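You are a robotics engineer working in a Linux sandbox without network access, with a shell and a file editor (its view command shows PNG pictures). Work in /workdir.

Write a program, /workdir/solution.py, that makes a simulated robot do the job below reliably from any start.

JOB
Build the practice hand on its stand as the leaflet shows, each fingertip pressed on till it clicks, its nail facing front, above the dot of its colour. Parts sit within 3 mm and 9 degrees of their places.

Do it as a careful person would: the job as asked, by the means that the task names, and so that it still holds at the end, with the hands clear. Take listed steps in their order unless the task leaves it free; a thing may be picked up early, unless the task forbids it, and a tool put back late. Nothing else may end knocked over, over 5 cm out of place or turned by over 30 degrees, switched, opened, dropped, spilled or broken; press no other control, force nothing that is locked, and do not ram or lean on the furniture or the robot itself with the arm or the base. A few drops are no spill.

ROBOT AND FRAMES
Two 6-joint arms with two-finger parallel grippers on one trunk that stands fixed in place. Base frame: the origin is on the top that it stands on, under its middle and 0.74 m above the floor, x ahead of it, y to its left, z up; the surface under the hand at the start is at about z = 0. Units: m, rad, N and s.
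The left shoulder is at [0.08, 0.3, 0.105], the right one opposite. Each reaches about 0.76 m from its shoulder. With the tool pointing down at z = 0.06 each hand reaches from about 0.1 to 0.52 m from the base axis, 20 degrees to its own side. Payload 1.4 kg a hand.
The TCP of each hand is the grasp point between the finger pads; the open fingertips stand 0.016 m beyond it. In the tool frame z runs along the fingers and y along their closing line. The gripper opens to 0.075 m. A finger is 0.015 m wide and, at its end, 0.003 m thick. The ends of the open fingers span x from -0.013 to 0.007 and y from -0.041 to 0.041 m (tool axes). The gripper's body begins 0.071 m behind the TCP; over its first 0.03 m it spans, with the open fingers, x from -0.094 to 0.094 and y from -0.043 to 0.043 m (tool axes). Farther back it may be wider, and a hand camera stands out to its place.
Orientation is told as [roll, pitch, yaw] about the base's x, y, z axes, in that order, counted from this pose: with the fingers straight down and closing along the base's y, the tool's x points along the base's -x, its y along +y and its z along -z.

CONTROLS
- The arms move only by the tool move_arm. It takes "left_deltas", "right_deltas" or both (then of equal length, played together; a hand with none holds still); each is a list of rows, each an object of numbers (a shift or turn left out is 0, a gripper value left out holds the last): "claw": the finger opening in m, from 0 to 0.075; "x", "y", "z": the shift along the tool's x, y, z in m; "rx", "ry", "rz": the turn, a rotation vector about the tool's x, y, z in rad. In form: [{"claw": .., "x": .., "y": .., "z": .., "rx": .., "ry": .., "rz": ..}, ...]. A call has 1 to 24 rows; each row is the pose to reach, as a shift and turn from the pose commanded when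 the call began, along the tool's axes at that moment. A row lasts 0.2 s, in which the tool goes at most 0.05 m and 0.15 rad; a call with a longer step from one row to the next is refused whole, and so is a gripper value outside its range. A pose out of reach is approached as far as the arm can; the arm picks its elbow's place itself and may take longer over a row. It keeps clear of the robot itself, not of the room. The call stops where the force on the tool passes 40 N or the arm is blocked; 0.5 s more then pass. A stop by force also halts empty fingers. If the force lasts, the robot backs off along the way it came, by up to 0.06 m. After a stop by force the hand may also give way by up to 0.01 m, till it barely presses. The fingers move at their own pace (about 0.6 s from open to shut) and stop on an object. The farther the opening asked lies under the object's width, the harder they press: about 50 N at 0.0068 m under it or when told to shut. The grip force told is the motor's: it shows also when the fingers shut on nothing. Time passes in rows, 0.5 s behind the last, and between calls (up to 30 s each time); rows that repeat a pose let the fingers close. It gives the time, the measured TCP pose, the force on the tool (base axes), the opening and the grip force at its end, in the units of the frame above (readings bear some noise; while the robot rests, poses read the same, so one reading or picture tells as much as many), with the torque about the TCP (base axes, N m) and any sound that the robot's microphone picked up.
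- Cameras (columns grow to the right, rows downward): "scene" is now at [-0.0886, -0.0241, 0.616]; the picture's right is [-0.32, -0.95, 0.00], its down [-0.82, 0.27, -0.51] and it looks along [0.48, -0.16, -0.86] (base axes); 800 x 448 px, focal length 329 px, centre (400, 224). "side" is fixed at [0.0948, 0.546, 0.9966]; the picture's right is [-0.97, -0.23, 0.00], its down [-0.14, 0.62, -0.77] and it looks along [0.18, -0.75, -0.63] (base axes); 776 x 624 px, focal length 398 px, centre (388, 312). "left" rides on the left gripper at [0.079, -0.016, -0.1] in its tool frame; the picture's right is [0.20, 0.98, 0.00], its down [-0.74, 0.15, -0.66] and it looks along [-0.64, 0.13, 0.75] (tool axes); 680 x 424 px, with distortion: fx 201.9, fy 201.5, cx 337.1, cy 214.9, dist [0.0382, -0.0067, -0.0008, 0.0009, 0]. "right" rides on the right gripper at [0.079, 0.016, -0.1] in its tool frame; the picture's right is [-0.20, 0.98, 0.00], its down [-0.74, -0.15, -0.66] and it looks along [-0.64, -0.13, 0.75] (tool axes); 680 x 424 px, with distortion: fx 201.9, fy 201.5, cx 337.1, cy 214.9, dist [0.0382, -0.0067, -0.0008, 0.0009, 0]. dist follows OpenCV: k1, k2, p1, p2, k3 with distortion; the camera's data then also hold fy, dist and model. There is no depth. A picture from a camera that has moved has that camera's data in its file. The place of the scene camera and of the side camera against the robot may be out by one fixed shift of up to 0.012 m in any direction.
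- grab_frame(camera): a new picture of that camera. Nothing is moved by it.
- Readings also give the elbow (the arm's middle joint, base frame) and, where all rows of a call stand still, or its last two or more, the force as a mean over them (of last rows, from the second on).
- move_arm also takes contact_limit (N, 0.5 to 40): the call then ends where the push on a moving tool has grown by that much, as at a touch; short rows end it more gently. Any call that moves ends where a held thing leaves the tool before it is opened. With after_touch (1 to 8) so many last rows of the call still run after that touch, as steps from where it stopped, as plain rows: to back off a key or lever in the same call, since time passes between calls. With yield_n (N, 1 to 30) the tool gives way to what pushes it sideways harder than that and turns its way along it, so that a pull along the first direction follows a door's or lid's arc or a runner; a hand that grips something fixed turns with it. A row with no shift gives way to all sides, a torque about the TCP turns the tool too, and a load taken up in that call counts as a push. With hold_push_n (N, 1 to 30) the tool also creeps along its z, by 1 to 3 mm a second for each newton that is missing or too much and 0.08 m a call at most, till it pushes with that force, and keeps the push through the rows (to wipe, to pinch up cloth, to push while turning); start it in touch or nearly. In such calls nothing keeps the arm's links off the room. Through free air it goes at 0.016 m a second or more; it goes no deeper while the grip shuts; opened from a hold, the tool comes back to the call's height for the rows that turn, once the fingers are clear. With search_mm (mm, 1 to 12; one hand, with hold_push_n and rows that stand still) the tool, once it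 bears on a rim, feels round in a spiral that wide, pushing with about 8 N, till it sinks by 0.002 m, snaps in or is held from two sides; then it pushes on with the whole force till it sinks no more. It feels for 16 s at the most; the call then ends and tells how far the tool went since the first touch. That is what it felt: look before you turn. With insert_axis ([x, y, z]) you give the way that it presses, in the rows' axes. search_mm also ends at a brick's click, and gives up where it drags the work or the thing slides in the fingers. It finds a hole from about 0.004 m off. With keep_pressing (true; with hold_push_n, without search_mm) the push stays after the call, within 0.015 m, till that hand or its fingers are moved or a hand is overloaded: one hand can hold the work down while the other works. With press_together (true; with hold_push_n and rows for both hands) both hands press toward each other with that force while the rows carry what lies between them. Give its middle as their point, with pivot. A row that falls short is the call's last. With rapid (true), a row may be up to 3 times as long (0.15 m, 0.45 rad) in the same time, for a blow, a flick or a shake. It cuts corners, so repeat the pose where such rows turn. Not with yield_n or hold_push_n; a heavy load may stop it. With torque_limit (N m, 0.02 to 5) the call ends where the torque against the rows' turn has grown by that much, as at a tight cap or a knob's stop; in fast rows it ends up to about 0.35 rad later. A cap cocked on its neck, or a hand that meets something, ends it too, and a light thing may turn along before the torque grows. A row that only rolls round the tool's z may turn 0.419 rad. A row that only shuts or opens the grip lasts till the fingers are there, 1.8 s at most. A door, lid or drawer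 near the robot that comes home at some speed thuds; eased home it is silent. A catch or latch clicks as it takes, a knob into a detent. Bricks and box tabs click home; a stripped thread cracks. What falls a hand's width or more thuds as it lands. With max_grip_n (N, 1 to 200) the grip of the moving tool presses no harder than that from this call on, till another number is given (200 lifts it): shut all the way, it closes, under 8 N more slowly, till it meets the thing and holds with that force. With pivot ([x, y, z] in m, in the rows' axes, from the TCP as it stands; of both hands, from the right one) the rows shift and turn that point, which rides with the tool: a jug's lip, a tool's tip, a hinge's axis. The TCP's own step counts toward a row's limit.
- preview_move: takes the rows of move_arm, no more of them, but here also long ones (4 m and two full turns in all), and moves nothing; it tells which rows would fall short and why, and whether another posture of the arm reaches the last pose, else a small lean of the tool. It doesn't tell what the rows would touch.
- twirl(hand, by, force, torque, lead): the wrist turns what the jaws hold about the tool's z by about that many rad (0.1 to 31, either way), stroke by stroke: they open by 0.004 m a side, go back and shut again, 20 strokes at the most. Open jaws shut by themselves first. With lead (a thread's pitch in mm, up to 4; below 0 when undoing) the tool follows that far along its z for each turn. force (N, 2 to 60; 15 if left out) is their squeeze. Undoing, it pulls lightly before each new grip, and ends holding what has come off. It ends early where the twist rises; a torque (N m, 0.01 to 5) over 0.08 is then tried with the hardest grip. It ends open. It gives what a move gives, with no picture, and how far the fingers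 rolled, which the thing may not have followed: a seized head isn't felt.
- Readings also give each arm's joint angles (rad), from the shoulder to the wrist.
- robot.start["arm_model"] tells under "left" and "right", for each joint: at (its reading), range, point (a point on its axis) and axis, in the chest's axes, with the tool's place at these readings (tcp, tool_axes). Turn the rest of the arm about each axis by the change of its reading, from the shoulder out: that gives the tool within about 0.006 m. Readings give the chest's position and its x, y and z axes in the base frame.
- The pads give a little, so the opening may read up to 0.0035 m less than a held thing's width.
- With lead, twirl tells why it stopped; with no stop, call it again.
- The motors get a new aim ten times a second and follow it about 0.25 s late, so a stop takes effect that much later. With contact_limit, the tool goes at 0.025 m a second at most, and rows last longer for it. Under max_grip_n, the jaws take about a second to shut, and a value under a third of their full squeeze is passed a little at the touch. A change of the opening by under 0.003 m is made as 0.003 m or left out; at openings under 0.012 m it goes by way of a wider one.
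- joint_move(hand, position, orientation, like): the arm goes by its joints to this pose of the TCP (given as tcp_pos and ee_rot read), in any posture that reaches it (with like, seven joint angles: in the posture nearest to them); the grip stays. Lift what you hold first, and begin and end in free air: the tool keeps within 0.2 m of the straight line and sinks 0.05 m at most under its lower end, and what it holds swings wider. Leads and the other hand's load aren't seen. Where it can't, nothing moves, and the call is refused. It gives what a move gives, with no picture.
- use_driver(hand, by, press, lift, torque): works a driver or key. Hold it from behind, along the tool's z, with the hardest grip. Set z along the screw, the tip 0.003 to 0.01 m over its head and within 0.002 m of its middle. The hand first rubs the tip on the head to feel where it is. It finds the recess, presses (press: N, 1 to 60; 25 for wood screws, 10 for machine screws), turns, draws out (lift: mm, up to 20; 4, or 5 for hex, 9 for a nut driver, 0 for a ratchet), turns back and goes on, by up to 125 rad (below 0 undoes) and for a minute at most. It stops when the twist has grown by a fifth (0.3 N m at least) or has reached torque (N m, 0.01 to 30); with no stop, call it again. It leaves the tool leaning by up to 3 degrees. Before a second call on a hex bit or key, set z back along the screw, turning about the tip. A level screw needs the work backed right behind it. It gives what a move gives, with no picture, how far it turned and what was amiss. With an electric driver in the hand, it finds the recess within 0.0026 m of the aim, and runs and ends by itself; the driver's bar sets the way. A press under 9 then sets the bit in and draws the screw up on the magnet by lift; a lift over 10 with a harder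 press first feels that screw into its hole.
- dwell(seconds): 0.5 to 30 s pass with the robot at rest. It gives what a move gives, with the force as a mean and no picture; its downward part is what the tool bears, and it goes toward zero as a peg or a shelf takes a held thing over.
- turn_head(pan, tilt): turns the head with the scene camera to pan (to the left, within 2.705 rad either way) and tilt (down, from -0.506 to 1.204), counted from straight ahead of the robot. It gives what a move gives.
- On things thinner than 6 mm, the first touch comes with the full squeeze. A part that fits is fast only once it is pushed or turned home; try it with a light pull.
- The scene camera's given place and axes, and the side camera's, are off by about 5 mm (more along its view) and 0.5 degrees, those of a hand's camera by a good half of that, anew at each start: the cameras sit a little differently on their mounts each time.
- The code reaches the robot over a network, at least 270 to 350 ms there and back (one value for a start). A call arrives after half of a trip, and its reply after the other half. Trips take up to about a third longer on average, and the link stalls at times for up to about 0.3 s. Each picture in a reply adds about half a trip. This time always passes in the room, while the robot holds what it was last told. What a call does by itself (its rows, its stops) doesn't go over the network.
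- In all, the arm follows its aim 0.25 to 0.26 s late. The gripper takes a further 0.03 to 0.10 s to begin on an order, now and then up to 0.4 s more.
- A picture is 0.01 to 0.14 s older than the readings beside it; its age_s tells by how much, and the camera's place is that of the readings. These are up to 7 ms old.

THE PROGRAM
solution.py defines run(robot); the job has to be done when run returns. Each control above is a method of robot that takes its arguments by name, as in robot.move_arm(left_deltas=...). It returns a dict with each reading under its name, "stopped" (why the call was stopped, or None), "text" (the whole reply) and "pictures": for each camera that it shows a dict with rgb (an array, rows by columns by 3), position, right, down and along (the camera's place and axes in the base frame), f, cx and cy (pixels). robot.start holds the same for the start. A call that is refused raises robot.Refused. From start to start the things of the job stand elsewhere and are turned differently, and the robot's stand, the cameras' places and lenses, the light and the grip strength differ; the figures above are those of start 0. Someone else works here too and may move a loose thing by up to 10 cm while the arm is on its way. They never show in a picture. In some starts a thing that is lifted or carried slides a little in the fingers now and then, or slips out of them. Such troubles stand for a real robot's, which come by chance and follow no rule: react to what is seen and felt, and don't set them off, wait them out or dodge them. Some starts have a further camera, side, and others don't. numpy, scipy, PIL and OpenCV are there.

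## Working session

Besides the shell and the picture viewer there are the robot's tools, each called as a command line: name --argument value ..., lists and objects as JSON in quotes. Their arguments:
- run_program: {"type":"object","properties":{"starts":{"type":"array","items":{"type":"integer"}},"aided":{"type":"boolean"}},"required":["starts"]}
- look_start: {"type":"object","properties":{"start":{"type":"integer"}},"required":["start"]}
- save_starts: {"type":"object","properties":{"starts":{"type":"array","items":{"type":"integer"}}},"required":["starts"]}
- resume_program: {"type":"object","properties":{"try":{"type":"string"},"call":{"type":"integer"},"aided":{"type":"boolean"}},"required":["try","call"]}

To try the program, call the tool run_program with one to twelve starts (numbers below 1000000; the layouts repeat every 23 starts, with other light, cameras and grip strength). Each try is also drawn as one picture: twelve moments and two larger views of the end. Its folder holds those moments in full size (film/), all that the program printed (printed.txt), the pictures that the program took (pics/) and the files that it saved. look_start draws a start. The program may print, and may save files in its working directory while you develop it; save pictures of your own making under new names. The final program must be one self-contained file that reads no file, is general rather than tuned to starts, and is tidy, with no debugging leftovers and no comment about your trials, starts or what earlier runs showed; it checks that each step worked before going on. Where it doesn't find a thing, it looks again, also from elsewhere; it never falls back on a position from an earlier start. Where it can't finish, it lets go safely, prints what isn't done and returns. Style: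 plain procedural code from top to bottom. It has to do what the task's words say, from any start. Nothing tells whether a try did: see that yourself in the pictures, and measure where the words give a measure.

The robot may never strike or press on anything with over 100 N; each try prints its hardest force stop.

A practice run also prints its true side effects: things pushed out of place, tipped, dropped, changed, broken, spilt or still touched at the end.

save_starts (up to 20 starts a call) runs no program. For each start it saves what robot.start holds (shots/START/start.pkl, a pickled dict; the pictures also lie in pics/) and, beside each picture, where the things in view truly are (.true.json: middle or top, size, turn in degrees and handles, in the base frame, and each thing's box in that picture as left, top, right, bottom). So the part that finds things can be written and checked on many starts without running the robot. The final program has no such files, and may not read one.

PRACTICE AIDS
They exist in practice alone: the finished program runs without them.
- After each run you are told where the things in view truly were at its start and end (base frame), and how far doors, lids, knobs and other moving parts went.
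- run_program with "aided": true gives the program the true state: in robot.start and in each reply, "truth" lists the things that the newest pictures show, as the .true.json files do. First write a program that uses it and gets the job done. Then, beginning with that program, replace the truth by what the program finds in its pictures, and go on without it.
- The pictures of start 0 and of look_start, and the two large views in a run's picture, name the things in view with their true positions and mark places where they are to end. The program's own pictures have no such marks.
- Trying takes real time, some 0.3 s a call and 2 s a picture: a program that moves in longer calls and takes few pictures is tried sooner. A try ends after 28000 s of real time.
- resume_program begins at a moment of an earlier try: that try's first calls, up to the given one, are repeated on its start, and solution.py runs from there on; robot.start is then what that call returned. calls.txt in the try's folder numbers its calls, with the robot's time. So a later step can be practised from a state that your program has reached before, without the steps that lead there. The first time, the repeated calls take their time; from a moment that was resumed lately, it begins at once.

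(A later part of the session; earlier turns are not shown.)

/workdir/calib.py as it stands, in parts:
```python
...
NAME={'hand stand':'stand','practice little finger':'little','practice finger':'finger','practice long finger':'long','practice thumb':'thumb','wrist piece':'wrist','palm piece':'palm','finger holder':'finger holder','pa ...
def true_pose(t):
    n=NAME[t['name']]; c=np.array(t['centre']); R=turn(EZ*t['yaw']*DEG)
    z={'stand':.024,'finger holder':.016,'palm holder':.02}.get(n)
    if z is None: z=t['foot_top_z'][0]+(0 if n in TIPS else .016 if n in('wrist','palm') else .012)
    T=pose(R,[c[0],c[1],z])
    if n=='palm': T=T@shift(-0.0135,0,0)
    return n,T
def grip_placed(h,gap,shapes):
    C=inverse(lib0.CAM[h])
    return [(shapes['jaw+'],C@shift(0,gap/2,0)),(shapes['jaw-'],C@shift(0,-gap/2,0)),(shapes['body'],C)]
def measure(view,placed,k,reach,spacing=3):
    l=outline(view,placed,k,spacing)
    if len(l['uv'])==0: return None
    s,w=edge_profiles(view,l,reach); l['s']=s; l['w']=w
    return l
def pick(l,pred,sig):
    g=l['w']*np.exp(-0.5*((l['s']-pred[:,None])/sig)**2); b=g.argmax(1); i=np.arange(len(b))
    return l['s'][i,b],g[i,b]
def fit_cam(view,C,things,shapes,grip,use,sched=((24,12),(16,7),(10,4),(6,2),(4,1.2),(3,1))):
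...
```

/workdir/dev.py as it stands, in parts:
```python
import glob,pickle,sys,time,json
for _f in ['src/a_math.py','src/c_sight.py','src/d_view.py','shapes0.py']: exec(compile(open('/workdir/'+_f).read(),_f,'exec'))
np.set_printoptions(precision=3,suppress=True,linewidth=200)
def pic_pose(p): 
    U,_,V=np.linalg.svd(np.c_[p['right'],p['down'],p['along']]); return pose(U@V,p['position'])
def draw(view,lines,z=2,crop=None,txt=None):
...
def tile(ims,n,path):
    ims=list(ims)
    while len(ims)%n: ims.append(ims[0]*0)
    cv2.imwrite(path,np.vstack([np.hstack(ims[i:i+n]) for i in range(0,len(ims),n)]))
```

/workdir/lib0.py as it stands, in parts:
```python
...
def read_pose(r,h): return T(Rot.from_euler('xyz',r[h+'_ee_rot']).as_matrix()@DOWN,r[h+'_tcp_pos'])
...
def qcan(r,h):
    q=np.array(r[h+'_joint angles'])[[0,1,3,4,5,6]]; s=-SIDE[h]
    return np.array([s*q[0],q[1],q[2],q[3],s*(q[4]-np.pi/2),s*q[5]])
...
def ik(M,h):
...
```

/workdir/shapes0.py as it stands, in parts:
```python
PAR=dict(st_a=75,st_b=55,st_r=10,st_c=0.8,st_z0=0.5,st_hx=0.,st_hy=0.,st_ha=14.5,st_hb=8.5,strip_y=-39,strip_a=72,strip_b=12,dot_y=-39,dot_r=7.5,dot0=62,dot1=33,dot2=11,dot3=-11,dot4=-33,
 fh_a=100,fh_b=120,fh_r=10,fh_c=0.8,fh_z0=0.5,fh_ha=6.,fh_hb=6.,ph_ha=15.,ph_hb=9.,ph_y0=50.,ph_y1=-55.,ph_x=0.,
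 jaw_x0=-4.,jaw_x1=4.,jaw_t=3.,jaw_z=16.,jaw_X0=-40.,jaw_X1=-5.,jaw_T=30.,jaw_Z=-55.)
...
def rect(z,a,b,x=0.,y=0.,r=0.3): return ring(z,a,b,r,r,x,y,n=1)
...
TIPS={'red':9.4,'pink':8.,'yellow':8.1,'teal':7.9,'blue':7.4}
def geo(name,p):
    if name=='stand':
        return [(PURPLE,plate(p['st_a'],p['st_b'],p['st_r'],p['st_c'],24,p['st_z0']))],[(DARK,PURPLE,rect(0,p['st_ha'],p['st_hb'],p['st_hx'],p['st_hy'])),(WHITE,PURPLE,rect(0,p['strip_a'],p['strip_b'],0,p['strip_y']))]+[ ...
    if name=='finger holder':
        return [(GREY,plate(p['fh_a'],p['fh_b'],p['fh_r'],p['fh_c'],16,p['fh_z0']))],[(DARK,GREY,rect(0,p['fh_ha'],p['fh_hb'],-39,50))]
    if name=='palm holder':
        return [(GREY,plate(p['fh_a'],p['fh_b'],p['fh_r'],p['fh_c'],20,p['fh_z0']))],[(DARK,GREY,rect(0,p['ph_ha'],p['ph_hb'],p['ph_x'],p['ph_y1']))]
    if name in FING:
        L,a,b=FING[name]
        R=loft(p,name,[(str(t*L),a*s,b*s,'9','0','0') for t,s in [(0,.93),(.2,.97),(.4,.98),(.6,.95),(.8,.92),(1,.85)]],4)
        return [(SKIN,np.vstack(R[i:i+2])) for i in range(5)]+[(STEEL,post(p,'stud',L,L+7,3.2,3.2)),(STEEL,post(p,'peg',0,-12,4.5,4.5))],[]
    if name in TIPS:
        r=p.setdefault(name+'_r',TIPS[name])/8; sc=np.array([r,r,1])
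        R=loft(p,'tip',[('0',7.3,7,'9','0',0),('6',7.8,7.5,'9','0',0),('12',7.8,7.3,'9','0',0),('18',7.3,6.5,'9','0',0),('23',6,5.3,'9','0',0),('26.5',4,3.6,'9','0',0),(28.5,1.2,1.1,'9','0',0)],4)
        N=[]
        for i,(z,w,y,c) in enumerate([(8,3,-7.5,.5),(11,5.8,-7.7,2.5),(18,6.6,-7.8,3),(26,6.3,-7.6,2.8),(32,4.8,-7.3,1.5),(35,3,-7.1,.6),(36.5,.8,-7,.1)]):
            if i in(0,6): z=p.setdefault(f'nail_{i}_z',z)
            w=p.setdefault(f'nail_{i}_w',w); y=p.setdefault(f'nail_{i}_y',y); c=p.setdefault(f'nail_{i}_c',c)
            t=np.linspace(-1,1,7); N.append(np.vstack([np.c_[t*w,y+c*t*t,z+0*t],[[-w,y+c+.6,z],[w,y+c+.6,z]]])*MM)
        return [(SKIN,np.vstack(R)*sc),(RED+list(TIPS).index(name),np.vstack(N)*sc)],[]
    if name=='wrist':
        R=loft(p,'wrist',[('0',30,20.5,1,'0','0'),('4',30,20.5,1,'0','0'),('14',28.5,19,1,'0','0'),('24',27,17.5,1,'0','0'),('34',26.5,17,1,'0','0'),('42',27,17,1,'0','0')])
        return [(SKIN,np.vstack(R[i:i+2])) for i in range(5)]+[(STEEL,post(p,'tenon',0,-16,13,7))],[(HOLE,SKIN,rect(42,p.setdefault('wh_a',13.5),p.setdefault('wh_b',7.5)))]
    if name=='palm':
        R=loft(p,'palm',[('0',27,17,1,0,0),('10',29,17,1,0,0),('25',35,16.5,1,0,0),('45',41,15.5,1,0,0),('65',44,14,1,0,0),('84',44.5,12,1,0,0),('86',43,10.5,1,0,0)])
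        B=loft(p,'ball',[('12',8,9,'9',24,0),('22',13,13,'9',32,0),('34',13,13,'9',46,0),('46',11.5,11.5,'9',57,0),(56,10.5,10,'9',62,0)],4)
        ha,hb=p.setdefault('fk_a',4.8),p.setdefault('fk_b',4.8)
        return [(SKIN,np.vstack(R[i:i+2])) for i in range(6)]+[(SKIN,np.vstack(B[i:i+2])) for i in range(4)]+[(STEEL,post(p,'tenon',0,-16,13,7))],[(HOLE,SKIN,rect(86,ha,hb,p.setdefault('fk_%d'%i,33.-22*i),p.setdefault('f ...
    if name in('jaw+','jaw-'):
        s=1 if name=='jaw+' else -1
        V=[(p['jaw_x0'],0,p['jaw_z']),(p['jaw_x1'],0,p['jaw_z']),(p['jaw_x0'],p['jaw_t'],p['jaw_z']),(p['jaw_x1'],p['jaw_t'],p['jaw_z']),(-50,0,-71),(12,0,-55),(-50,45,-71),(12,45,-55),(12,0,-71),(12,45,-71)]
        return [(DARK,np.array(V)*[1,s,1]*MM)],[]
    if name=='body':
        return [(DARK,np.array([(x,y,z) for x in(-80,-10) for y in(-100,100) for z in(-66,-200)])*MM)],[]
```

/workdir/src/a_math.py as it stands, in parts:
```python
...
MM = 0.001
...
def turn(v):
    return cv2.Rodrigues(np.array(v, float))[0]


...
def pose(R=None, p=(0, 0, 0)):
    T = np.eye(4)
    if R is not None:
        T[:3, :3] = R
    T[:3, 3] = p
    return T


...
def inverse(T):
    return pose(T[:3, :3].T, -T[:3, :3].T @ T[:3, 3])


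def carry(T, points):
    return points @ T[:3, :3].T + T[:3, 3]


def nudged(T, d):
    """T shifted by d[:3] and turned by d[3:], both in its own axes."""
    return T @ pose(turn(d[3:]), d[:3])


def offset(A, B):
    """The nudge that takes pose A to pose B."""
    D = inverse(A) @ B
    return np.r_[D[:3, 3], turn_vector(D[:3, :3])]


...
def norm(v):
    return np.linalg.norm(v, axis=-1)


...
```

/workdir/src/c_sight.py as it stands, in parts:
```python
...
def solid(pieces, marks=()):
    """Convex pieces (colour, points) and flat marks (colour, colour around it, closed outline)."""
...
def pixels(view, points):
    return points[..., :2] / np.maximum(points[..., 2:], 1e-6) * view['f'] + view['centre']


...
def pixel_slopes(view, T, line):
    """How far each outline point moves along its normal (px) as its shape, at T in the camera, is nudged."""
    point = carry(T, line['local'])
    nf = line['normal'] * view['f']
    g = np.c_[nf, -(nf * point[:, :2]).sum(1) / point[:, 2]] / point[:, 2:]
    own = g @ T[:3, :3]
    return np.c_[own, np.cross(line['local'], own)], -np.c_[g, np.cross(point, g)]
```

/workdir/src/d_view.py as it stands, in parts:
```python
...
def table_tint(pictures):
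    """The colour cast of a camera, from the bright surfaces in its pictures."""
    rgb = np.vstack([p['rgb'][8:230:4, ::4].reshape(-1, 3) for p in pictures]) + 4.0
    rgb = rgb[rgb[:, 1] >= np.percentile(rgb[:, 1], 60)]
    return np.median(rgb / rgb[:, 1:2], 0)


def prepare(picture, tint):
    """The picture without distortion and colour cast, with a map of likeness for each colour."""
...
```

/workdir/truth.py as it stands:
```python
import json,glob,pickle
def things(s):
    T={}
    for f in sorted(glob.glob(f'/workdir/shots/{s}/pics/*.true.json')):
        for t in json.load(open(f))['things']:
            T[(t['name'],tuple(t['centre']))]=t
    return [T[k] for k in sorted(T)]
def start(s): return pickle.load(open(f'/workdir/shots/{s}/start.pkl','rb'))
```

View /workdir/v/a.png

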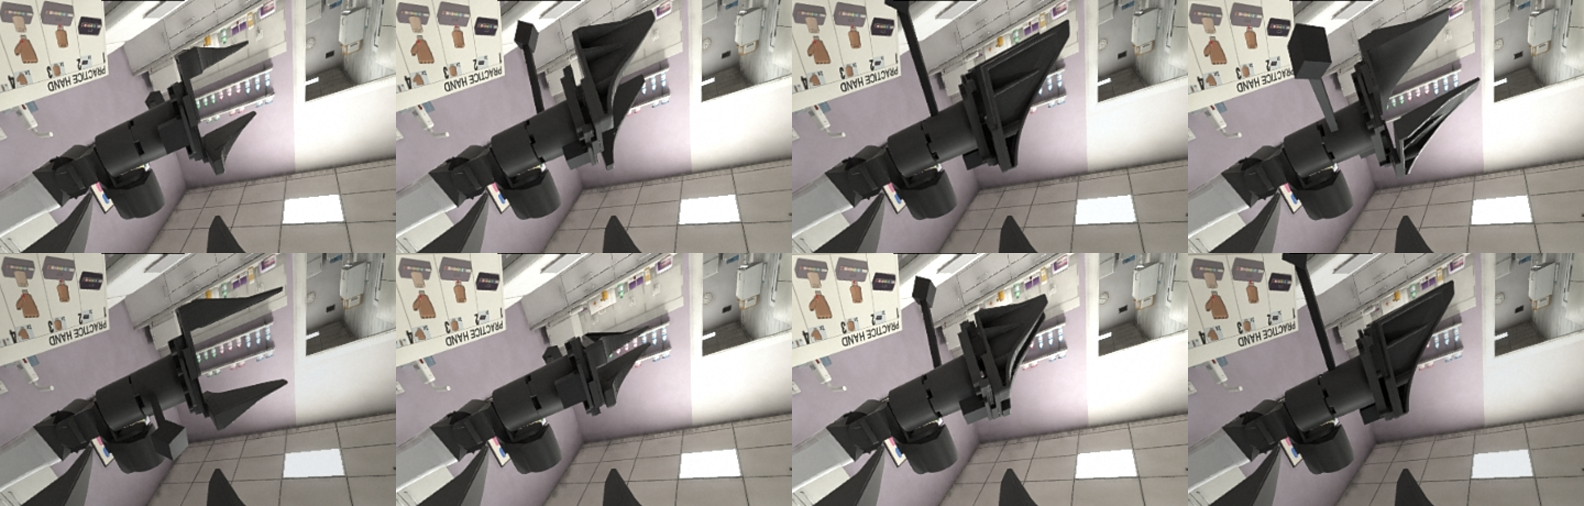

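View /workdir/v/b.png

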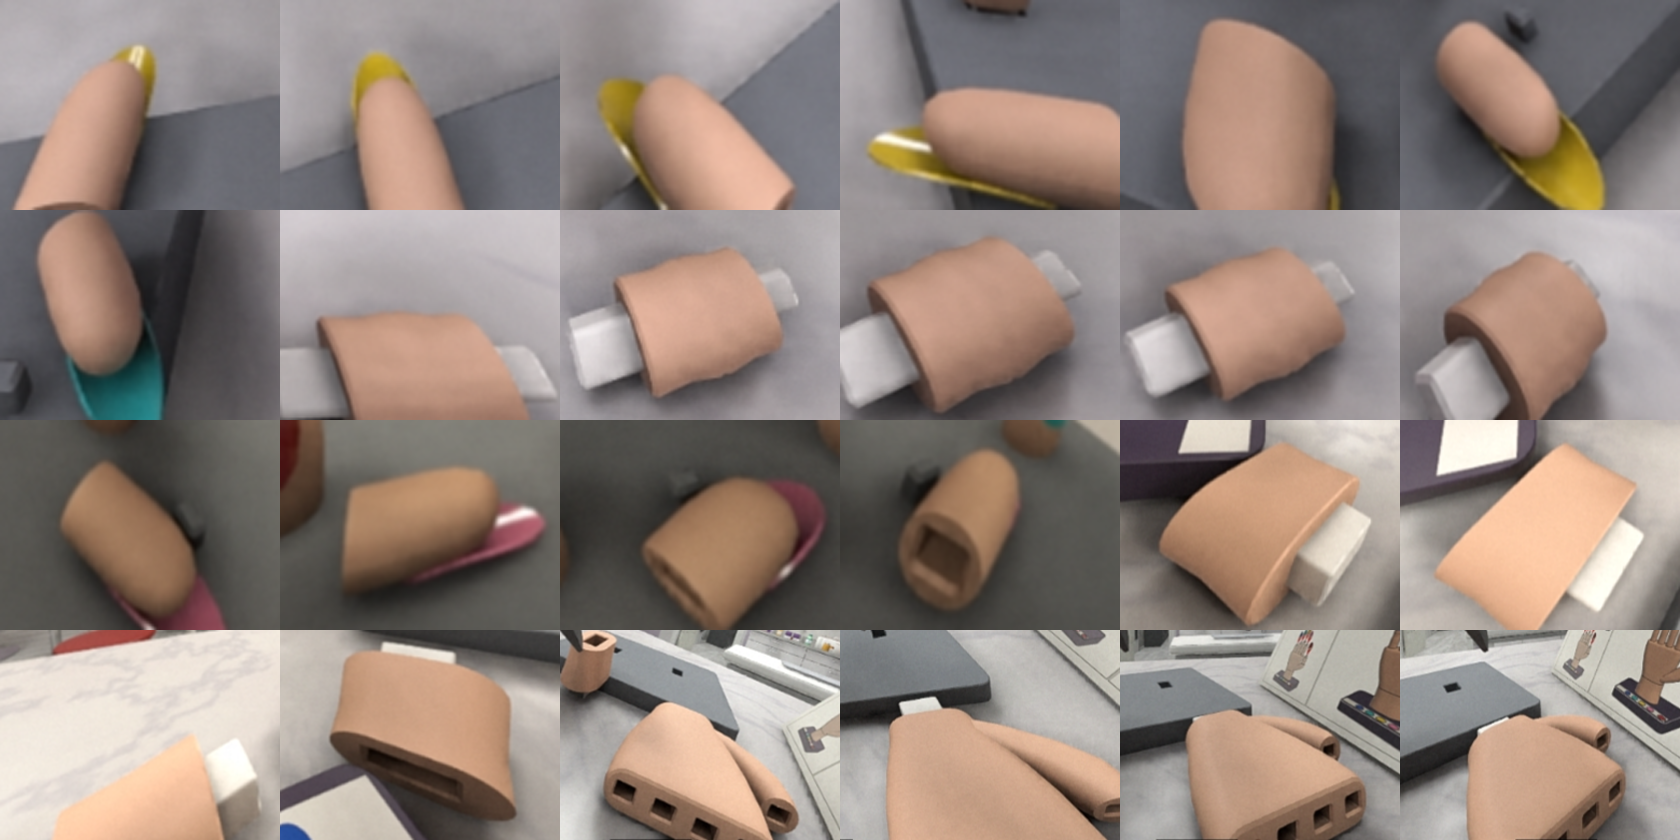

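```bash
cd /workdir; python3 - <<'E'
import re
s=open('shapes0.py').read()
s=s.replace("(12,0,-55),(-50,45,-71),(12,45,-55),(12,0,-71),(12,45,-71)]","(-5,0,-62),(-50,35,-71),(-5,35,-62)]")
s=s.replace("return [(SKIN,np.vstack(R)*sc),(RED+list(TIPS).index(name),np.vstack(N)*sc)],[]","return [(SKIN,np.vstack(R)*sc),(RED+list(TIPS).index(name),np.vstack(N)*sc)],[(HOLE,SKIN,rect(0,p.setdefault('tip_ha',3.6),p.setdefault('tip_hb',3.6))[::-1])]")
s=s.replace("[(0,.93),(.2,.97),(.4,.98),(.6,.95),(.8,.92),(1,.85)]","[(0,.93),(.15,.97),(.35,.98),(.6,.95),(.85,.92),(1,.85)]")
open('shapes0.py','w').write(s)
E
cat > calib2.py <<'E'
from calib import *
RUNS={0:'006_start0',3:'007_start3',8:'007_start8',9:'007_start9',10:'007_start10'}
shapes={n:solid(*geo(n,PAR)) for n in list(NAME.values())+['jaw+','jaw-','body']}
def fit_thing(V,shape,T,sched):
    for reach,sig in sched:
        Js=[];Ls=[]
        for view,C,grip in V:
            placed=[(shape,inverse(C)@T)]+grip; l=measure(view,placed,0,reach,6)
            if l is not None: Js.append(pixel_slopes(view,placed[0][1],l)[0]); Ls.append(l)
        if not Ls: return T,0
        J=np.vstack(Js); L={q:np.concatenate([l[q] for l in Ls]) for q in('s','w')}; d=np.zeros(6)
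        for it in range(4):
            s,w=pick(L,J@d,sig); W=w/(sig*2)**2
            d=np.linalg.solve(J.T@(J*W[:,None])+np.diag(1/np.r_[[.005]*3,[.15]*3]**2),J.T@(W*s))
        T=nudged(T,d)
    return T,w.sum()/(len(w)+20)
rng=np.random.default_rng(0); OUT={}
for s,run in RUNS.items():
    P=[l for l in pickle.load(open(f'runs/{run}/log.pkl','rb')) if l['kind']=='pic' and l['tag'] not in('grip','jaws')]
    TT=[t for t in TR.things(s) if t['name'] in NAME]
    things=[true_pose(t) for t in TT if t['tilt']==0]; loose=[t for t in TT if t['tilt']]
    tint={h:table_tint([l['pic'] for l in P if l['cam']==h]) for h in set(l['cam'] for l in P)}
    cams=[];sc=[]
    for l in P:
        h=l['cam']; view=prepare(l['pic'],tint[h]); C0=pic_pose(l['pic']); grip=grip_placed(h,.075,shapes)
        res=[fit_cam(view,nudged(C0,np.r_[0,0,0,d]),things,shapes,grip,set(NAME.values())) for d in [np.zeros(3)]+list(rng.normal(0,.035,(3,3)))]
        C,c,ls=max(res,key=lambda r:r[1]); cams.append(C); sc.append(c)
    print(s,np.array(sc).round(2)); print(np.array([norm(offset(pic_pose(l['pic']),C)[3:])/DEG for l,C in zip(P,cams)]).round(1))
    for t in loose:
        V=[(prepare(l['pic'],tint[l['cam']]),C,grip_placed(l['cam'],.075,shapes)) for l,C in zip(P,cams) if l['tag']==t['name']][:3]
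        if not V: continue
        n=NAME[t['name']]; sh=shapes[n]; res=[]
        for az in range(0,360,30):
            for roll in ([-az+t['yaw']] if t['tilt']<20 else [0,180] if n in('palm','wrist') else [90,-90,0,180]):
                R=turn(EZ*az*DEG)@turn(EX*t['tilt']*DEG)@turn(EZ*roll*DEG); T=pose(R,t['centre']-R@sh['centre'])
                res.append(fit_thing(V,sh,T,((24,12),(14,6),(8,3))))
        res.sort(key=lambda r:-r[1]); T,c=max([fit_thing(V,sh,r[0],((10,4),(8,3),(6,2),(4,1.2),(3,1))) for r in res[:5]],key=lambda r:r[1])
        print(n,round(c,2),T[:3,:3].T.round(2).tolist()); things.append((n,T))
    OUT[s]=dict(run=run,cams=cams,things=things,tint=tint,sc=sc)
pickle.dump(OUT,open('ba0.pkl','wb'))
E
export OMP_NUM_THREADS=1 OPENBLAS_NUM_THREADS=1; time python3 calib2.py
```

```text
0 [0.62 0.61 0.6  0.64 0.6  0.63 0.57 0.55 0.63 0.57 0.62 0.56 0.57 0.52 0.65 0.52 0.58 0.59 0.54 0.6  0.58 0.54 0.76 0.38 0.5  0.54 0.55 0.46 0.61 0.63 0.65 0.49 0.49 0.56 0.5  0.5  0.46 0.57]
[0.7 0.6 0.5 0.4 0.4 0.4 0.5 0.3 0.6 0.2 0.3 0.3 1.  1.3 0.5 0.7 0.7 0.9 0.7 0.5 0.6 0.6 3.9 3.7 4.3 1.6 2.6 2.  1.8 2.5 2.8 4.1 3.6 2.9 2.9 2.6 2.4 1.7]
3 [0.6  0.57 0.58 0.57 0.61 0.54 0.58 0.54 0.7  0.64 0.62 0.62 0.66 0.61 0.65 0.6  0.46 0.41 0.61 0.61 0.34 0.5  0.38 0.23]
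[0.7 1.8 1.3 1.6 2.3 2.4 2.6 1.9 2.3 2.1 2.3 2.1 1.6 1.2 2.1 1.4 0.9 1.6 1.5 1.5 1.7 1.3 1.8 1.1]
thumb 0.33 [[0.22, -0.97, 0.14], [0.14, -0.11, -0.98], [0.97, 0.24, 0.11]]
teal 0.44 [[0.62, -0.78, 0.09], [-0.08, 0.05, 1.0], [-0.78, -0.63, -0.03]]
yellow 0.44 [[-0.99, -0.04, -0.1], [-0.1, 0.06, 0.99], [-0.04, 1.0, -0.06]]
8 [0.53 0.64 0.59 0.56 0.68 0.58 0.6  0.7  0.61 0.5  0.58 0.52 0.56 0.49 0.61 0.65 0.65 0.65 0.53 0.57 0.59 0.59 0.55]
[1.9 3.  1.8 1.4 1.7 1.6 1.5 1.3 3.3 2.1 2.7 1.9 2.  2.1 2.4 3.7 1.4 2.2 3.7 2.9 3.4 3.5 2.6]
palm 0.41 [[-0.42, -0.9, 0.08], [0.01, 0.08, 1.0], [-0.91, 0.42, -0.02]]
wrist 0.57 [[0.86, -0.49, 0.14], [0.5, 0.87, -0.02], [-0.11, 0.09, 0.99]]
9 [0.53 0.58 0.59 0.54 0.58 0.68 0.64 0.6  0.56 0.56 0.61 0.58 0.64]
[4.8 4.1 4.2 4.2 3.1 4.  3.2 4.4 4.2 4.1 3.1 3.7 3.2]
wrist 0.31 [[0.41, 0.89, 0.18], [0.17, 0.12, -0.98], [-0.9, 0.43, -0.1]]
10 [0.47 0.58 0.57 0.58 0.54 0.56 0.52 0.56 0.53 0.62 0.68 0.59 0.62 0.63 0.68 0.58 0.51 0.58 0.53 0.57 0.55]
[3.6 3.5 2.7 3.4 4.4 3.2 3.5 3.2 3.  3.  1.8 2.  2.3 4.2 3.9 3.4 3.8 2.3 2.5 3.1 4.8]
pink 0.49 [[0.93, 0.34, 0.11], [-0.09, -0.08, 0.99], [0.35, -0.94, -0.05]]
real	1m13.865s
user	1m12.850s
sys	0m0.819s
```

```bash
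cd /workdir; python3 - <<'E'
from lib0 import *
np.set_printoptions(precision=0,suppress=True,linewidth=200)
L=pickle.load(open('runs/007_start9/log.pkl','rb'))
L=[l for l in L if l['kind'] in('mv','dwell')][-61:]
pc=None
for l in L[:34]:
    c=ik(l['cmd'],'right'); q=qcan(l['r'],'right')
    if pc is not None: print(l['kind'][:2],len(l.get('poses',[])),'dc',(c-pc)*1e3,'dq',(q-pq)*1e3,'err',(q-c)*1e3,'F',np.array(l['r']['right_wrist_force']))
    pc,pq=c,q
E
```

```text
mv 2 dc [  3.  -3.  13.   2. -11.   7.] dq [ 2.  0.  0.  0.  0. 11.] err [-10.  20.  -4.  23. -13. -11.] F [ 3. -0. -0.]
dw 0 dc [0. 0. 0. 0. 0. 0.] dq [ 0. -2. -2. -2.  0.  0.] err [-10.  18.  -6.  21. -13. -11.] F [ 2. -1.  1.]
mv 1 dc [ 16. -11. -38. -15.  12. -54.] dq [ 15.  -2. -15.  -2.   4. -23.] err [-11.  28.  17.  33. -20.  20.] F [ 1. -1. -4.]
mv 1 dc [-44.  -1.  14.   6.   7.  67.] dq [-22.  -7.   0.  -3.  10.  23.] err [ 11.  21.   3.  24. -17. -25.] F [3. 2. 2.]
mv 5 dc [ 73.  -9.  23.  38.  -5. -47.] dq [ 54. -10.   8.   2.  -2.  -9.] err [ -8.  20. -12. -12. -15.  13.] F [6. 2. 5.]
mv 2 dc [-64.  31. -48. -39.  -9.  45.] dq [-51.   2.  -8.  -4.   0.  19.] err [  5.  -9.  27.  23.  -6. -13.] F [-5. -2. -5.]
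mv 1 dc [ 20. -14.  34.  15.  21. -32.] dq [ 7. -2.  0.  2.  6. -5.] err [ -8.   3.  -7.  10. -20.  14.] F [ 2. -0.  2.]
dw 0 dc [0. 0. 0. 0. 0. 0.] dq [ 0.  0.  0.  0.  0. -2.] err [ -8.   3.  -7.  10. -20.  12.] F [2. 0. 2.]
mv 1 dc [ 10.  14.   4. -11.  -0.  32.] dq [11.  2.  0.  0.  1.  6.] err [ -7.  -9. -11.  21. -19. -15.] F [-1. -2.  1.]
mv 1 dc [ 13.  -1. -27.   3.  -1. -45.] dq [ 12.   0.   0.   0.   2. -11.] err [ -8.  -8.  16.  18. -15.  20.] F [-0. -2. -1.]
mv 1 dc [-11.  17. -17. -23. -28. -15.] dq [ -4.   7.  -7. -11.  -3. -21.] err [ -0. -19.  26.  30.  10.  14.] F [-5. -2. -7.]
mv 1 dc [-25. -18.  36.  55.  42.  54.] dq [-14.   0.   0.   0.  10.  19.] err [ 11.  -1. -10. -25. -22. -21.] F [2. 2. 3.]
mv 5 dc [ 11.   7.  25. -44.  10. -39.] dq [ 2.  0. 17. -1. 11. -7.] err [  2.  -8. -18.  18. -21.  11.] F [1. 0. 5.]
dw 0 dc [0. 0. 0. 0. 0. 0.] dq [0. 0. 2. 0. 0. 0.] err [  2.  -8. -16.  18. -21.  11.] F [1. 0. 3.]
mv 5 dc [  8. -13.  -0.  14. -43.  23.] dq [ 4.  0.  0.  0. -6.  2.] err [ -3.   5. -16.   4.  16.  -9.] F [3. 1. 5.]
mv 1 dc [-54.  22.   0.  43. -20.  63.] dq [-44.   0.   2.  10. -12.  49.] err [  7. -16. -14. -30.  24. -23.] F [-0.  1.  3.]
mv 6 dc [ 76. -31. -35. -40.  47. -56.] dq [ 59.   0.  -4.   4.   0. -19.] err [-10.  14.  17.  15. -23.  14.] F [ 2.  1. -0.]
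mv 2 dc [-58. -19.  25.  15. -24. -25.] dq [-42.  -9.   2.   0.  -2. -25.] err [ 6. 25. -6. -0. -1. 13.] F [ 2.  3. -0.]
mv 1 dc [ 14.  21.  -4. -42.   7.  16.] dq [  6.   0.   0. -13.   2.   2.] err [-2.  4. -2. 29. -6. -0.] F [ 2. -0.  2.]
dw 0 dc [0. 0. 0. 0. 0. 0.] dq [ 0.  0.  0. -5.  0.  0.] err [-2.  4. -2. 24. -6. -0.] F [1. 1. 2.]
mv 2 dc [11. 11.  8.  7. 25. 20.] dq [ 1.  0.  2. -2.  5.  4.] err [-12.  -7.  -8.  15. -26. -17.] F [ 1. -1.  3.]
mv 1 dc [ 13.   4.  -5.  16. -43. -16.] dq [16.  2.  0.  0. -1.  1.] err [-9. -9. -2. -1. 16.  0.] F [-0. -1. -0.]
mv 2 dc [-40.  -3. -20. -21.  -7.   7.] dq [-26.   0.  -2.   0.  -6.   2.] err [ 5. -6. 15. 20. 17. -4.] F [-4. -0. -4.]
mv 5 dc [ 42.  -5.  22.  35.  32. -29.] dq [31.  0.  0.  2.  4. -9.] err [ -6.  -1.  -6. -12. -12.  16.] F [ 2. -0.  2.]
mv 5 dc [-1. 15.  3. -1. -0. 11.] dq [ 0.  0.  2. -2. -2.  0.] err [ -4. -16.  -7. -14. -13.   5.] F [ 0. -1.  2.]
dw 0 dc [0. 0. 0. 0. 0. 0.] dq [0. 0. 0. 2. 0. 0.] err [ -4. -16.  -7. -12. -13.   5.] F [-0. -0.  3.]
mv 5 dc [-14. -31.   9. -19. -10.  -4.] dq [-5. -2.  1. -2.  0.  0.] err [  5.  13. -15.   6.  -4.   9.] F [4. 3. 4.]
mv 5 dc [  2. -14. -16.   4. -25. -31.] dq [  0.  -2.  -1.   0.  -5. -28.] err [ 3. 24.  0.  2. 16. 12.] F [3. 2. 1.]
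mv 2 dc [ -6.  19. -11.  38.  23.  50.] dq [-2.  2.  0.  9.  3. 27.] err [  7.   7.  11. -28.  -3. -11.] F [-0.  1. -2.]
mv 5 dc [ 39.  29.  26. -35.  19.   6.] dq [25.  3.  1.  4.  2.  7.] err [ -7. -19. -14.  12. -21.  -9.] F [ 0. -1.  2.]
mv 5 dc [-34. -33. -11. -20. -21.  -9.] dq [-21.   0.  -1.   0.  -2.  -2.] err [ 6. 15. -4. 32. -2. -2.] F [ 1.  1. -0.]
dw 0 dc [0. 0. 0. 0. 0. 0.] dq [0. 0. 0. 0. 0. 0.] err [ 6. 15. -4. 32. -2. -2.] F [-0.  2.  0.]
mv 2 dc [ 23.   8. -26.  38. -14.  51.] dq [ 7.  0.  0.  0. -1. 38.] err [-10.   7.  21.  -5.  11. -15.] F [-1. -2. -4.]
```

```bash
cd /workdir; cat > ba.py <<'E'
from calib import *
import scipy.sparse as sp, scipy.sparse.linalg as spl, os
OUT=pickle.load(open(sys.argv[1],'rb')); NAMES=sorted(set(NAME.values()))
if os.path.exists('par.json'): PAR.update(json.load(open('par.json')))
for n in NAMES: geo(n,PAR)
PAR0=dict(PAR); FIX={'st_a','fh_b','st_hx','yellow_r'}
def corners(n,p):
    pc,mk=geo(n,p); return np.vstack([x[1] for x in pc]+[m[2] for m in mk])
VIEWS=[]
for s,o in OUT.items():
    P=[l for l in pickle.load(open(f"runs/{o['run']}/log.pkl",'rb')) if l['kind']=='pic' and l['tag'] not in('grip','jaws')]
    o['things']=[list(t) for t in o['things']]; o.setdefault('prior',[T.copy() for n,T in o['things']])
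    for i,l in enumerate(P):
        if o['sc'][i]>0.42: VIEWS.append((s,i,l['cam'],l['pic']))
keys=[k for k in PAR if k not in FIX and not k.startswith('jaw')]
for reach,sig in eval(sys.argv[2]):
    shapes={n:solid(*geo(n,PAR)) for n in NAMES+['jaw+','jaw-','body']}
    dV={}
    for n in NAMES:
        V0=corners(n,PAR); dV[n]=[]
        for j,k in enumerate(keys):
            D=(corners(n,{**PAR,k:PAR[k]+0.01})-V0)/0.01
            if abs(D).max()>1e-9: dV[n].append((j,D))
    idx={}; N=len(keys)+2
    for s,o in OUT.items():
        for k in range(len(o['things'])): idx[s,'t',k]=N; N+=6
    for s,i,h,p in VIEWS: idx[s,'c',i]=N; N+=6
    R=[];Cc=[];Vv=[];S=[];Wt=[];M=0;tag=[];base=[]
    for s,i,h,p in VIEWS:
        o=OUT[s]; view=prepare(p,o['tint'][h]); C=o['cams'][i]
        placed=[(shapes[n],inverse(C)@T) for n,T in o['things']]+grip_placed(h,.075,shapes)
        for k,(n,T) in enumerate(o['things']):
            l=measure(view,placed,k,reach,3 if 'holder' not in n else 6)
            if l is None: continue
            Jt,Jc=pixel_slopes(view,placed[k][1],l); m=len(Jt); e=shapes[n]['edges'][l['edge']]
            cols=[j for j,D in dV[n]]+list(range(idx[s,'t',k],idx[s,'t',k]+6))+list(range(idx[s,'c',i],idx[s,'c',i]+6))+[len(keys),len(keys)+1]
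            J=np.c_[np.array([((D[e[:,0]]*(1-l['part'][:,None])+D[e[:,1]]*l['part'][:,None])*Jt[:,:3]).sum(1) for j,D in dV[n]]).T,Jt,Jc,l['normal']]
            r,c=np.nonzero(J); R.append(r+M); Cc.append(np.array(cols)[c]); Vv.append(J[r,c]); M+=m; S.append(l['s']); Wt.append(l['w']); tag+=[(n,a) for a in l['inner']]
            base.append(np.where(l['inner']==STEEL,.5,1))
    J=sp.csr_matrix((np.concatenate(Vv),(np.concatenate(R),np.concatenate(Cc))),shape=(M,N)); L=dict(s=np.vstack(S),w=np.vstack(Wt)); base=np.concatenate(base)
    pw=np.zeros(N); pr=np.zeros(N); pw[:len(keys)]=[1/(.1 if k.endswith('_e') else .5)**2 for k in keys]; pw[len(keys):len(keys)+2]=1
    for s,o in OUT.items():
        for k,(n,T) in enumerate(o['things']):
            a=idx[s,'t',k]; up=o['prior'][k][2,2]>.9999
            pw[a:a+6]=1/np.array([.0005,.0005,.0001 if n in('stand','finger holder','palm holder') else .0003,.002,.002,.01] if up else [.01,.01,.01,.2,.2,.2])**2; pr[a:a+6]=offset(T,o['prior'][k]) if up else 0
    for s,i,h,p in VIEWS: a=idx[s,'c',i]; pw[a:a+6]=1/np.r_[[.005]*3,[.02]*3]**2
    d=np.zeros(N)
    for it in range(5):
        s_,w=pick(L,J@d,sig); W=w*base/(sig*1.5)**2
        d=spl.spsolve((J.T@sp.diags(W)@J+sp.diags(pw)).tocsc(),J.T@(W*s_)+pw*pr)
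    res=s_-J@d
    for j,k in enumerate(keys): PAR[k]+=d[j]
    for k in PAR:
        if k.endswith('_c') or k in('stud_r','peg_r','tenon_r'): PAR[k]=max(PAR[k],0.05)
    for s,o in OUT.items():
        for k,t in enumerate(o['things']): a=idx[s,'t',k]; t[1]=nudged(t[1],d[a:a+6])
    for s,i,h,p in VIEWS: a=idx[s,'c',i]; OUT[s]['cams'][i]=nudged(OUT[s]['cams'][i],d[a:a+6])
    print(reach,sig,M,'score',w.mean().round(3),'rms',np.sqrt((w*res**2).sum()/w.sum()).round(3),'pp',d[len(keys):len(keys)+2],flush=True)
tag=np.array([f'{a}/{b}' for a,b in tag])
print('; '.join(f"{t} {w[tag==t].mean():.2f} {np.sqrt(np.average(res[tag==t]**2,weights=w[tag==t]+1e-9)):.2f}" for t in np.unique(tag)))
json.dump(PAR,open('par.json','w')); pickle.dump(OUT,open('ba1.pkl','wb'))
E
cat > showpar.py <<'E'
import json,re,collections
P=json.load(open('/workdir/par.json')); G=collections.OrderedDict()
for k,v in P.items():
    m=re.match(r'(.*)_(\d+)_(\w)$',k)
    if m: G.setdefault(m[1],collections.OrderedDict()).setdefault(m[2],[]).append(f'{m[3]}{v:.2f}')
    elif not k.startswith('jaw'): print(f'{k}={v:.2f}',end=' ')
print()
for n,r in G.items(): print(n,' | '.join(' '.join(x) for x in r.values()))
E
export OMP_NUM_THREADS=1 OPENBLAS_NUM_THREADS=1; rm -f par.json; time python3 ba.py ba0.pkl "[(10,4),(8,3),(6,2),(6,2),(5,1.5),(4,1),(3,.8),(3,.8)]"; python3 showpar.py
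```

```text
10 4 42650 score 0.847 rms 0.988 pp [ 0.09  -0.036]
8 3 43529 score 0.847 rms 0.768 pp [0.095 0.026]
6 2 43810 score 0.826 rms 0.598 pp [0.058 0.058]
6 2 43876 score 0.829 rms 0.59 pp [0.072 0.111]
5 1.5 43945 score 0.806 rms 0.51 pp [0.094 0.085]
4 1 43940 score 0.765 rms 0.404 pp [0.048 0.099]
3 0.8 44005 score 0.738 rms 0.349 pp [0.059 0.178]
3 0.8 44009 score 0.739 rms 0.347 pp [0.063 0.167]
blue/0 0.87 0.27; blue/9 0.46 0.36; finger holder/1 0.84 0.19; finger holder/4 0.84 0.41; finger/0 0.78 0.38; finger/11 0.26 0.42; little/0 0.76 0.40; little/11 0.28 0.46; long/0 0.80 0.36; long/11 0.26 0.44; palm holder/1 0.82 0.24; palm holder/4 0.81 0.42; palm/0 0.72 0.44; palm/10 0.69 0.49; palm/11 0.01 0.74; pink/0 0.85 0.29; pink/10 0.41 0.51; pink/6 0.60 0.39; red/0 0.84 0.29; red/5 0.56 0.38; stand/2 0.83 0.20; stand/3 0.91 0.19; stand/4 0.77 0.38; stand/5 0.76 0.26; stand/6 0.73 0.24; stand/7 0.78 0.24; stand/8 0.84 0.24; stand/9 0.74 0.26; teal/0 0.83 0.30; teal/10 0.51 0.55; teal/8 0.63 0.32; thumb/0 0.72 0.45; thumb/11 0.19 0.46; wrist/0 0.73 0.46; wrist/10 0.81 0.40; wrist/11 0.12 0.46; yellow/0 0.87 0.28; yellow/10 0.37 0.65; yellow/7 0.68 0.39
st_a=75.00 st_b=54.99 st_r=12.28 st_c=1.02 st_z0=2.02 st_hx=0.00 st_hy=8.03 st_ha=15.33 st_hb=10.38 strip_y=-36.03 strip_a=71.10 strip_b=12.13 dot_y=-36.05 dot_r=8.49 dot0=61.01 dot1=33.01 dot2=10.95 dot3=-10.97 dot4=-32.95 fh_a=99.95 fh_b=120.00 fh_r=10.09 fh_c=0.05 fh_z0=0.84 fh_ha=5.95 fh_hb=4.72 ph_ha=14.87 ph_hb=9.94 ph_y0=50.00 ph_y1=-55.24 ph_x=0.06 blue_r=7.72 tip_ha=5.26 tip_hb=4.83 stud_a=4.02 stud_b=3.02 stud_c=0.19 stud_r=1.51 stud_l=7.83 peg_a=4.50 peg_b=4.50 peg_c=0.80 peg_r=0.81 peg_l=-12.00 fk_a=5.48 fk_b=4.84 tenon_a=13.53 tenon_b=7.62 tenon_c=0.81 tenon_r=0.62 tenon_l=-15.92 fk_0=32.99 fk_y=0.50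 fk_1=11.06 fk_2=-10.83 fk_3=-32.70 tk_x=61.06 tk_y=0.41 pink_r=8.14 red_r=9.62 teal_r=8.10 wh_a=14.19 wh_b=7.31 yellow_r=8.10 
tip a7.85 b7.46 y0.40 | a8.05 b7.76 y0.36 | a8.11 b7.72 y0.32 | a7.65 b7.27 y0.43 | a6.50 b6.21 y0.32 | a3.63 b3.61 y0.31 | z27.22 a0.84 b0.95 y0.01
nail z9.02 w3.13 y-7.81 c0.60 | w6.11 y-7.71 c2.11 | w7.29 y-7.54 c3.07 | w6.93 y-7.28 c2.66 | w5.27 y-6.95 c1.34 | w3.12 y-6.66 c0.19 | z36.47 w0.86 y-6.94 c0.12
finger a8.16 b6.84 | a8.87 b8.62 | a8.50 b8.15 | a9.05 b8.59 | a8.18 b7.86 | a7.98 b7.56
little a7.12 b4.80 | a7.96 b7.62 | a7.52 b7.25 | a7.99 b7.70 | a7.26 b7.08 | a7.04 b6.65
long a8.28 b7.42 | a8.82 b8.55 | a8.48 b8.17 | a8.98 b8.67 | a8.10 b7.83 | a8.05 b7.55
palm a25.79 b14.30 e0.92 x0.82 y-0.82 | a30.00 b18.54 e1.21 x0.44 y0.08 | a36.18 b16.43 e0.99 x2.02 y-0.14 | a41.19 b15.51 e1.01 x0.10 y-0.09 | a44.77 b14.53 e0.90 x0.23 y-0.10 | a45.55 b13.09 e0.85 x0.15 y0.09 | a43.98 b10.78 e0.87 x0.21 y-0.06
ball a8.92 b12.88 x25.52 y-0.20 | a17.47 b15.53 x34.78 y-0.13 | a17.45 b14.48 x50.53 y-0.03 | a15.07 b13.30 x57.76 y-0.06 | z53.85 a11.43 b11.39 x61.06 y-0.11
thumb a7.25 b6.36 | a10.63 b10.11 | a10.32 b9.83 | a10.77 b10.30 | a10.22 b9.63 | a9.45 b8.97
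wrist a28.88 b19.16 e0.97 | a30.30 b21.07 e1.06 | a29.00 b19.75 e1.08 | a27.94 b18.89 e1.11 | a27.85 b18.12 e1.09 | a28.41 b17.43 e1.03
real	1m18.700s
user	1m18.202s
sys	0m1.401s
```

```bash
cd /workdir; python3 - <<'E'
from dev import *
import lib0
L=pickle.load(open('runs/007_start9/log.pkl','rb'))
G=[l for l in L if l['kind']=='pic' and l['tag']=='jaws']
ims=[]
for l in G:
    print(l['r']['right_finger_gap'])
    im=l['pic']['rgb'][150:330,210:490,::-1].astype(np.float32)/255
    ims.append(cv2.resize((im**0.6*255).astype(np.uint8),(700,450),interpolation=cv2.INTER_CUBIC))
G=[l for l in L if l['kind']=='pic' and l['tag']=='grip']
for i in (2,4):
    l=G[i]; p=l['pic']; view=prepare(p,np.ones(3)); C=pic_pose(p); Tr=lib0.read_pose(l['r'],'right')
    im=draw(view,[],3.5,(290,0,200,129)); im=((im/255.)**0.6*255).astype(np.uint8)[:450,:700].copy()
    for a in np.arange(-120,101,20):
        for z in np.arange(-200,21,20):
            u=(pixels(view,carry(inverse(C)@Tr,np.array([a,0,z] if i==2 else [-20,a,z])*MM))-[290,0]+.5)*3.5
            cv2.circle(im,(int(u[0]),int(u[1])),3 if a==0 and z==0 else 1,(0,0,255) if a==0 or z==0 else (0,255,0),-1)
    ims.append(im)
tile(ims,2,'v/a.png')
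E
```

```text
0.0
0.0199
0.045
0.075
```

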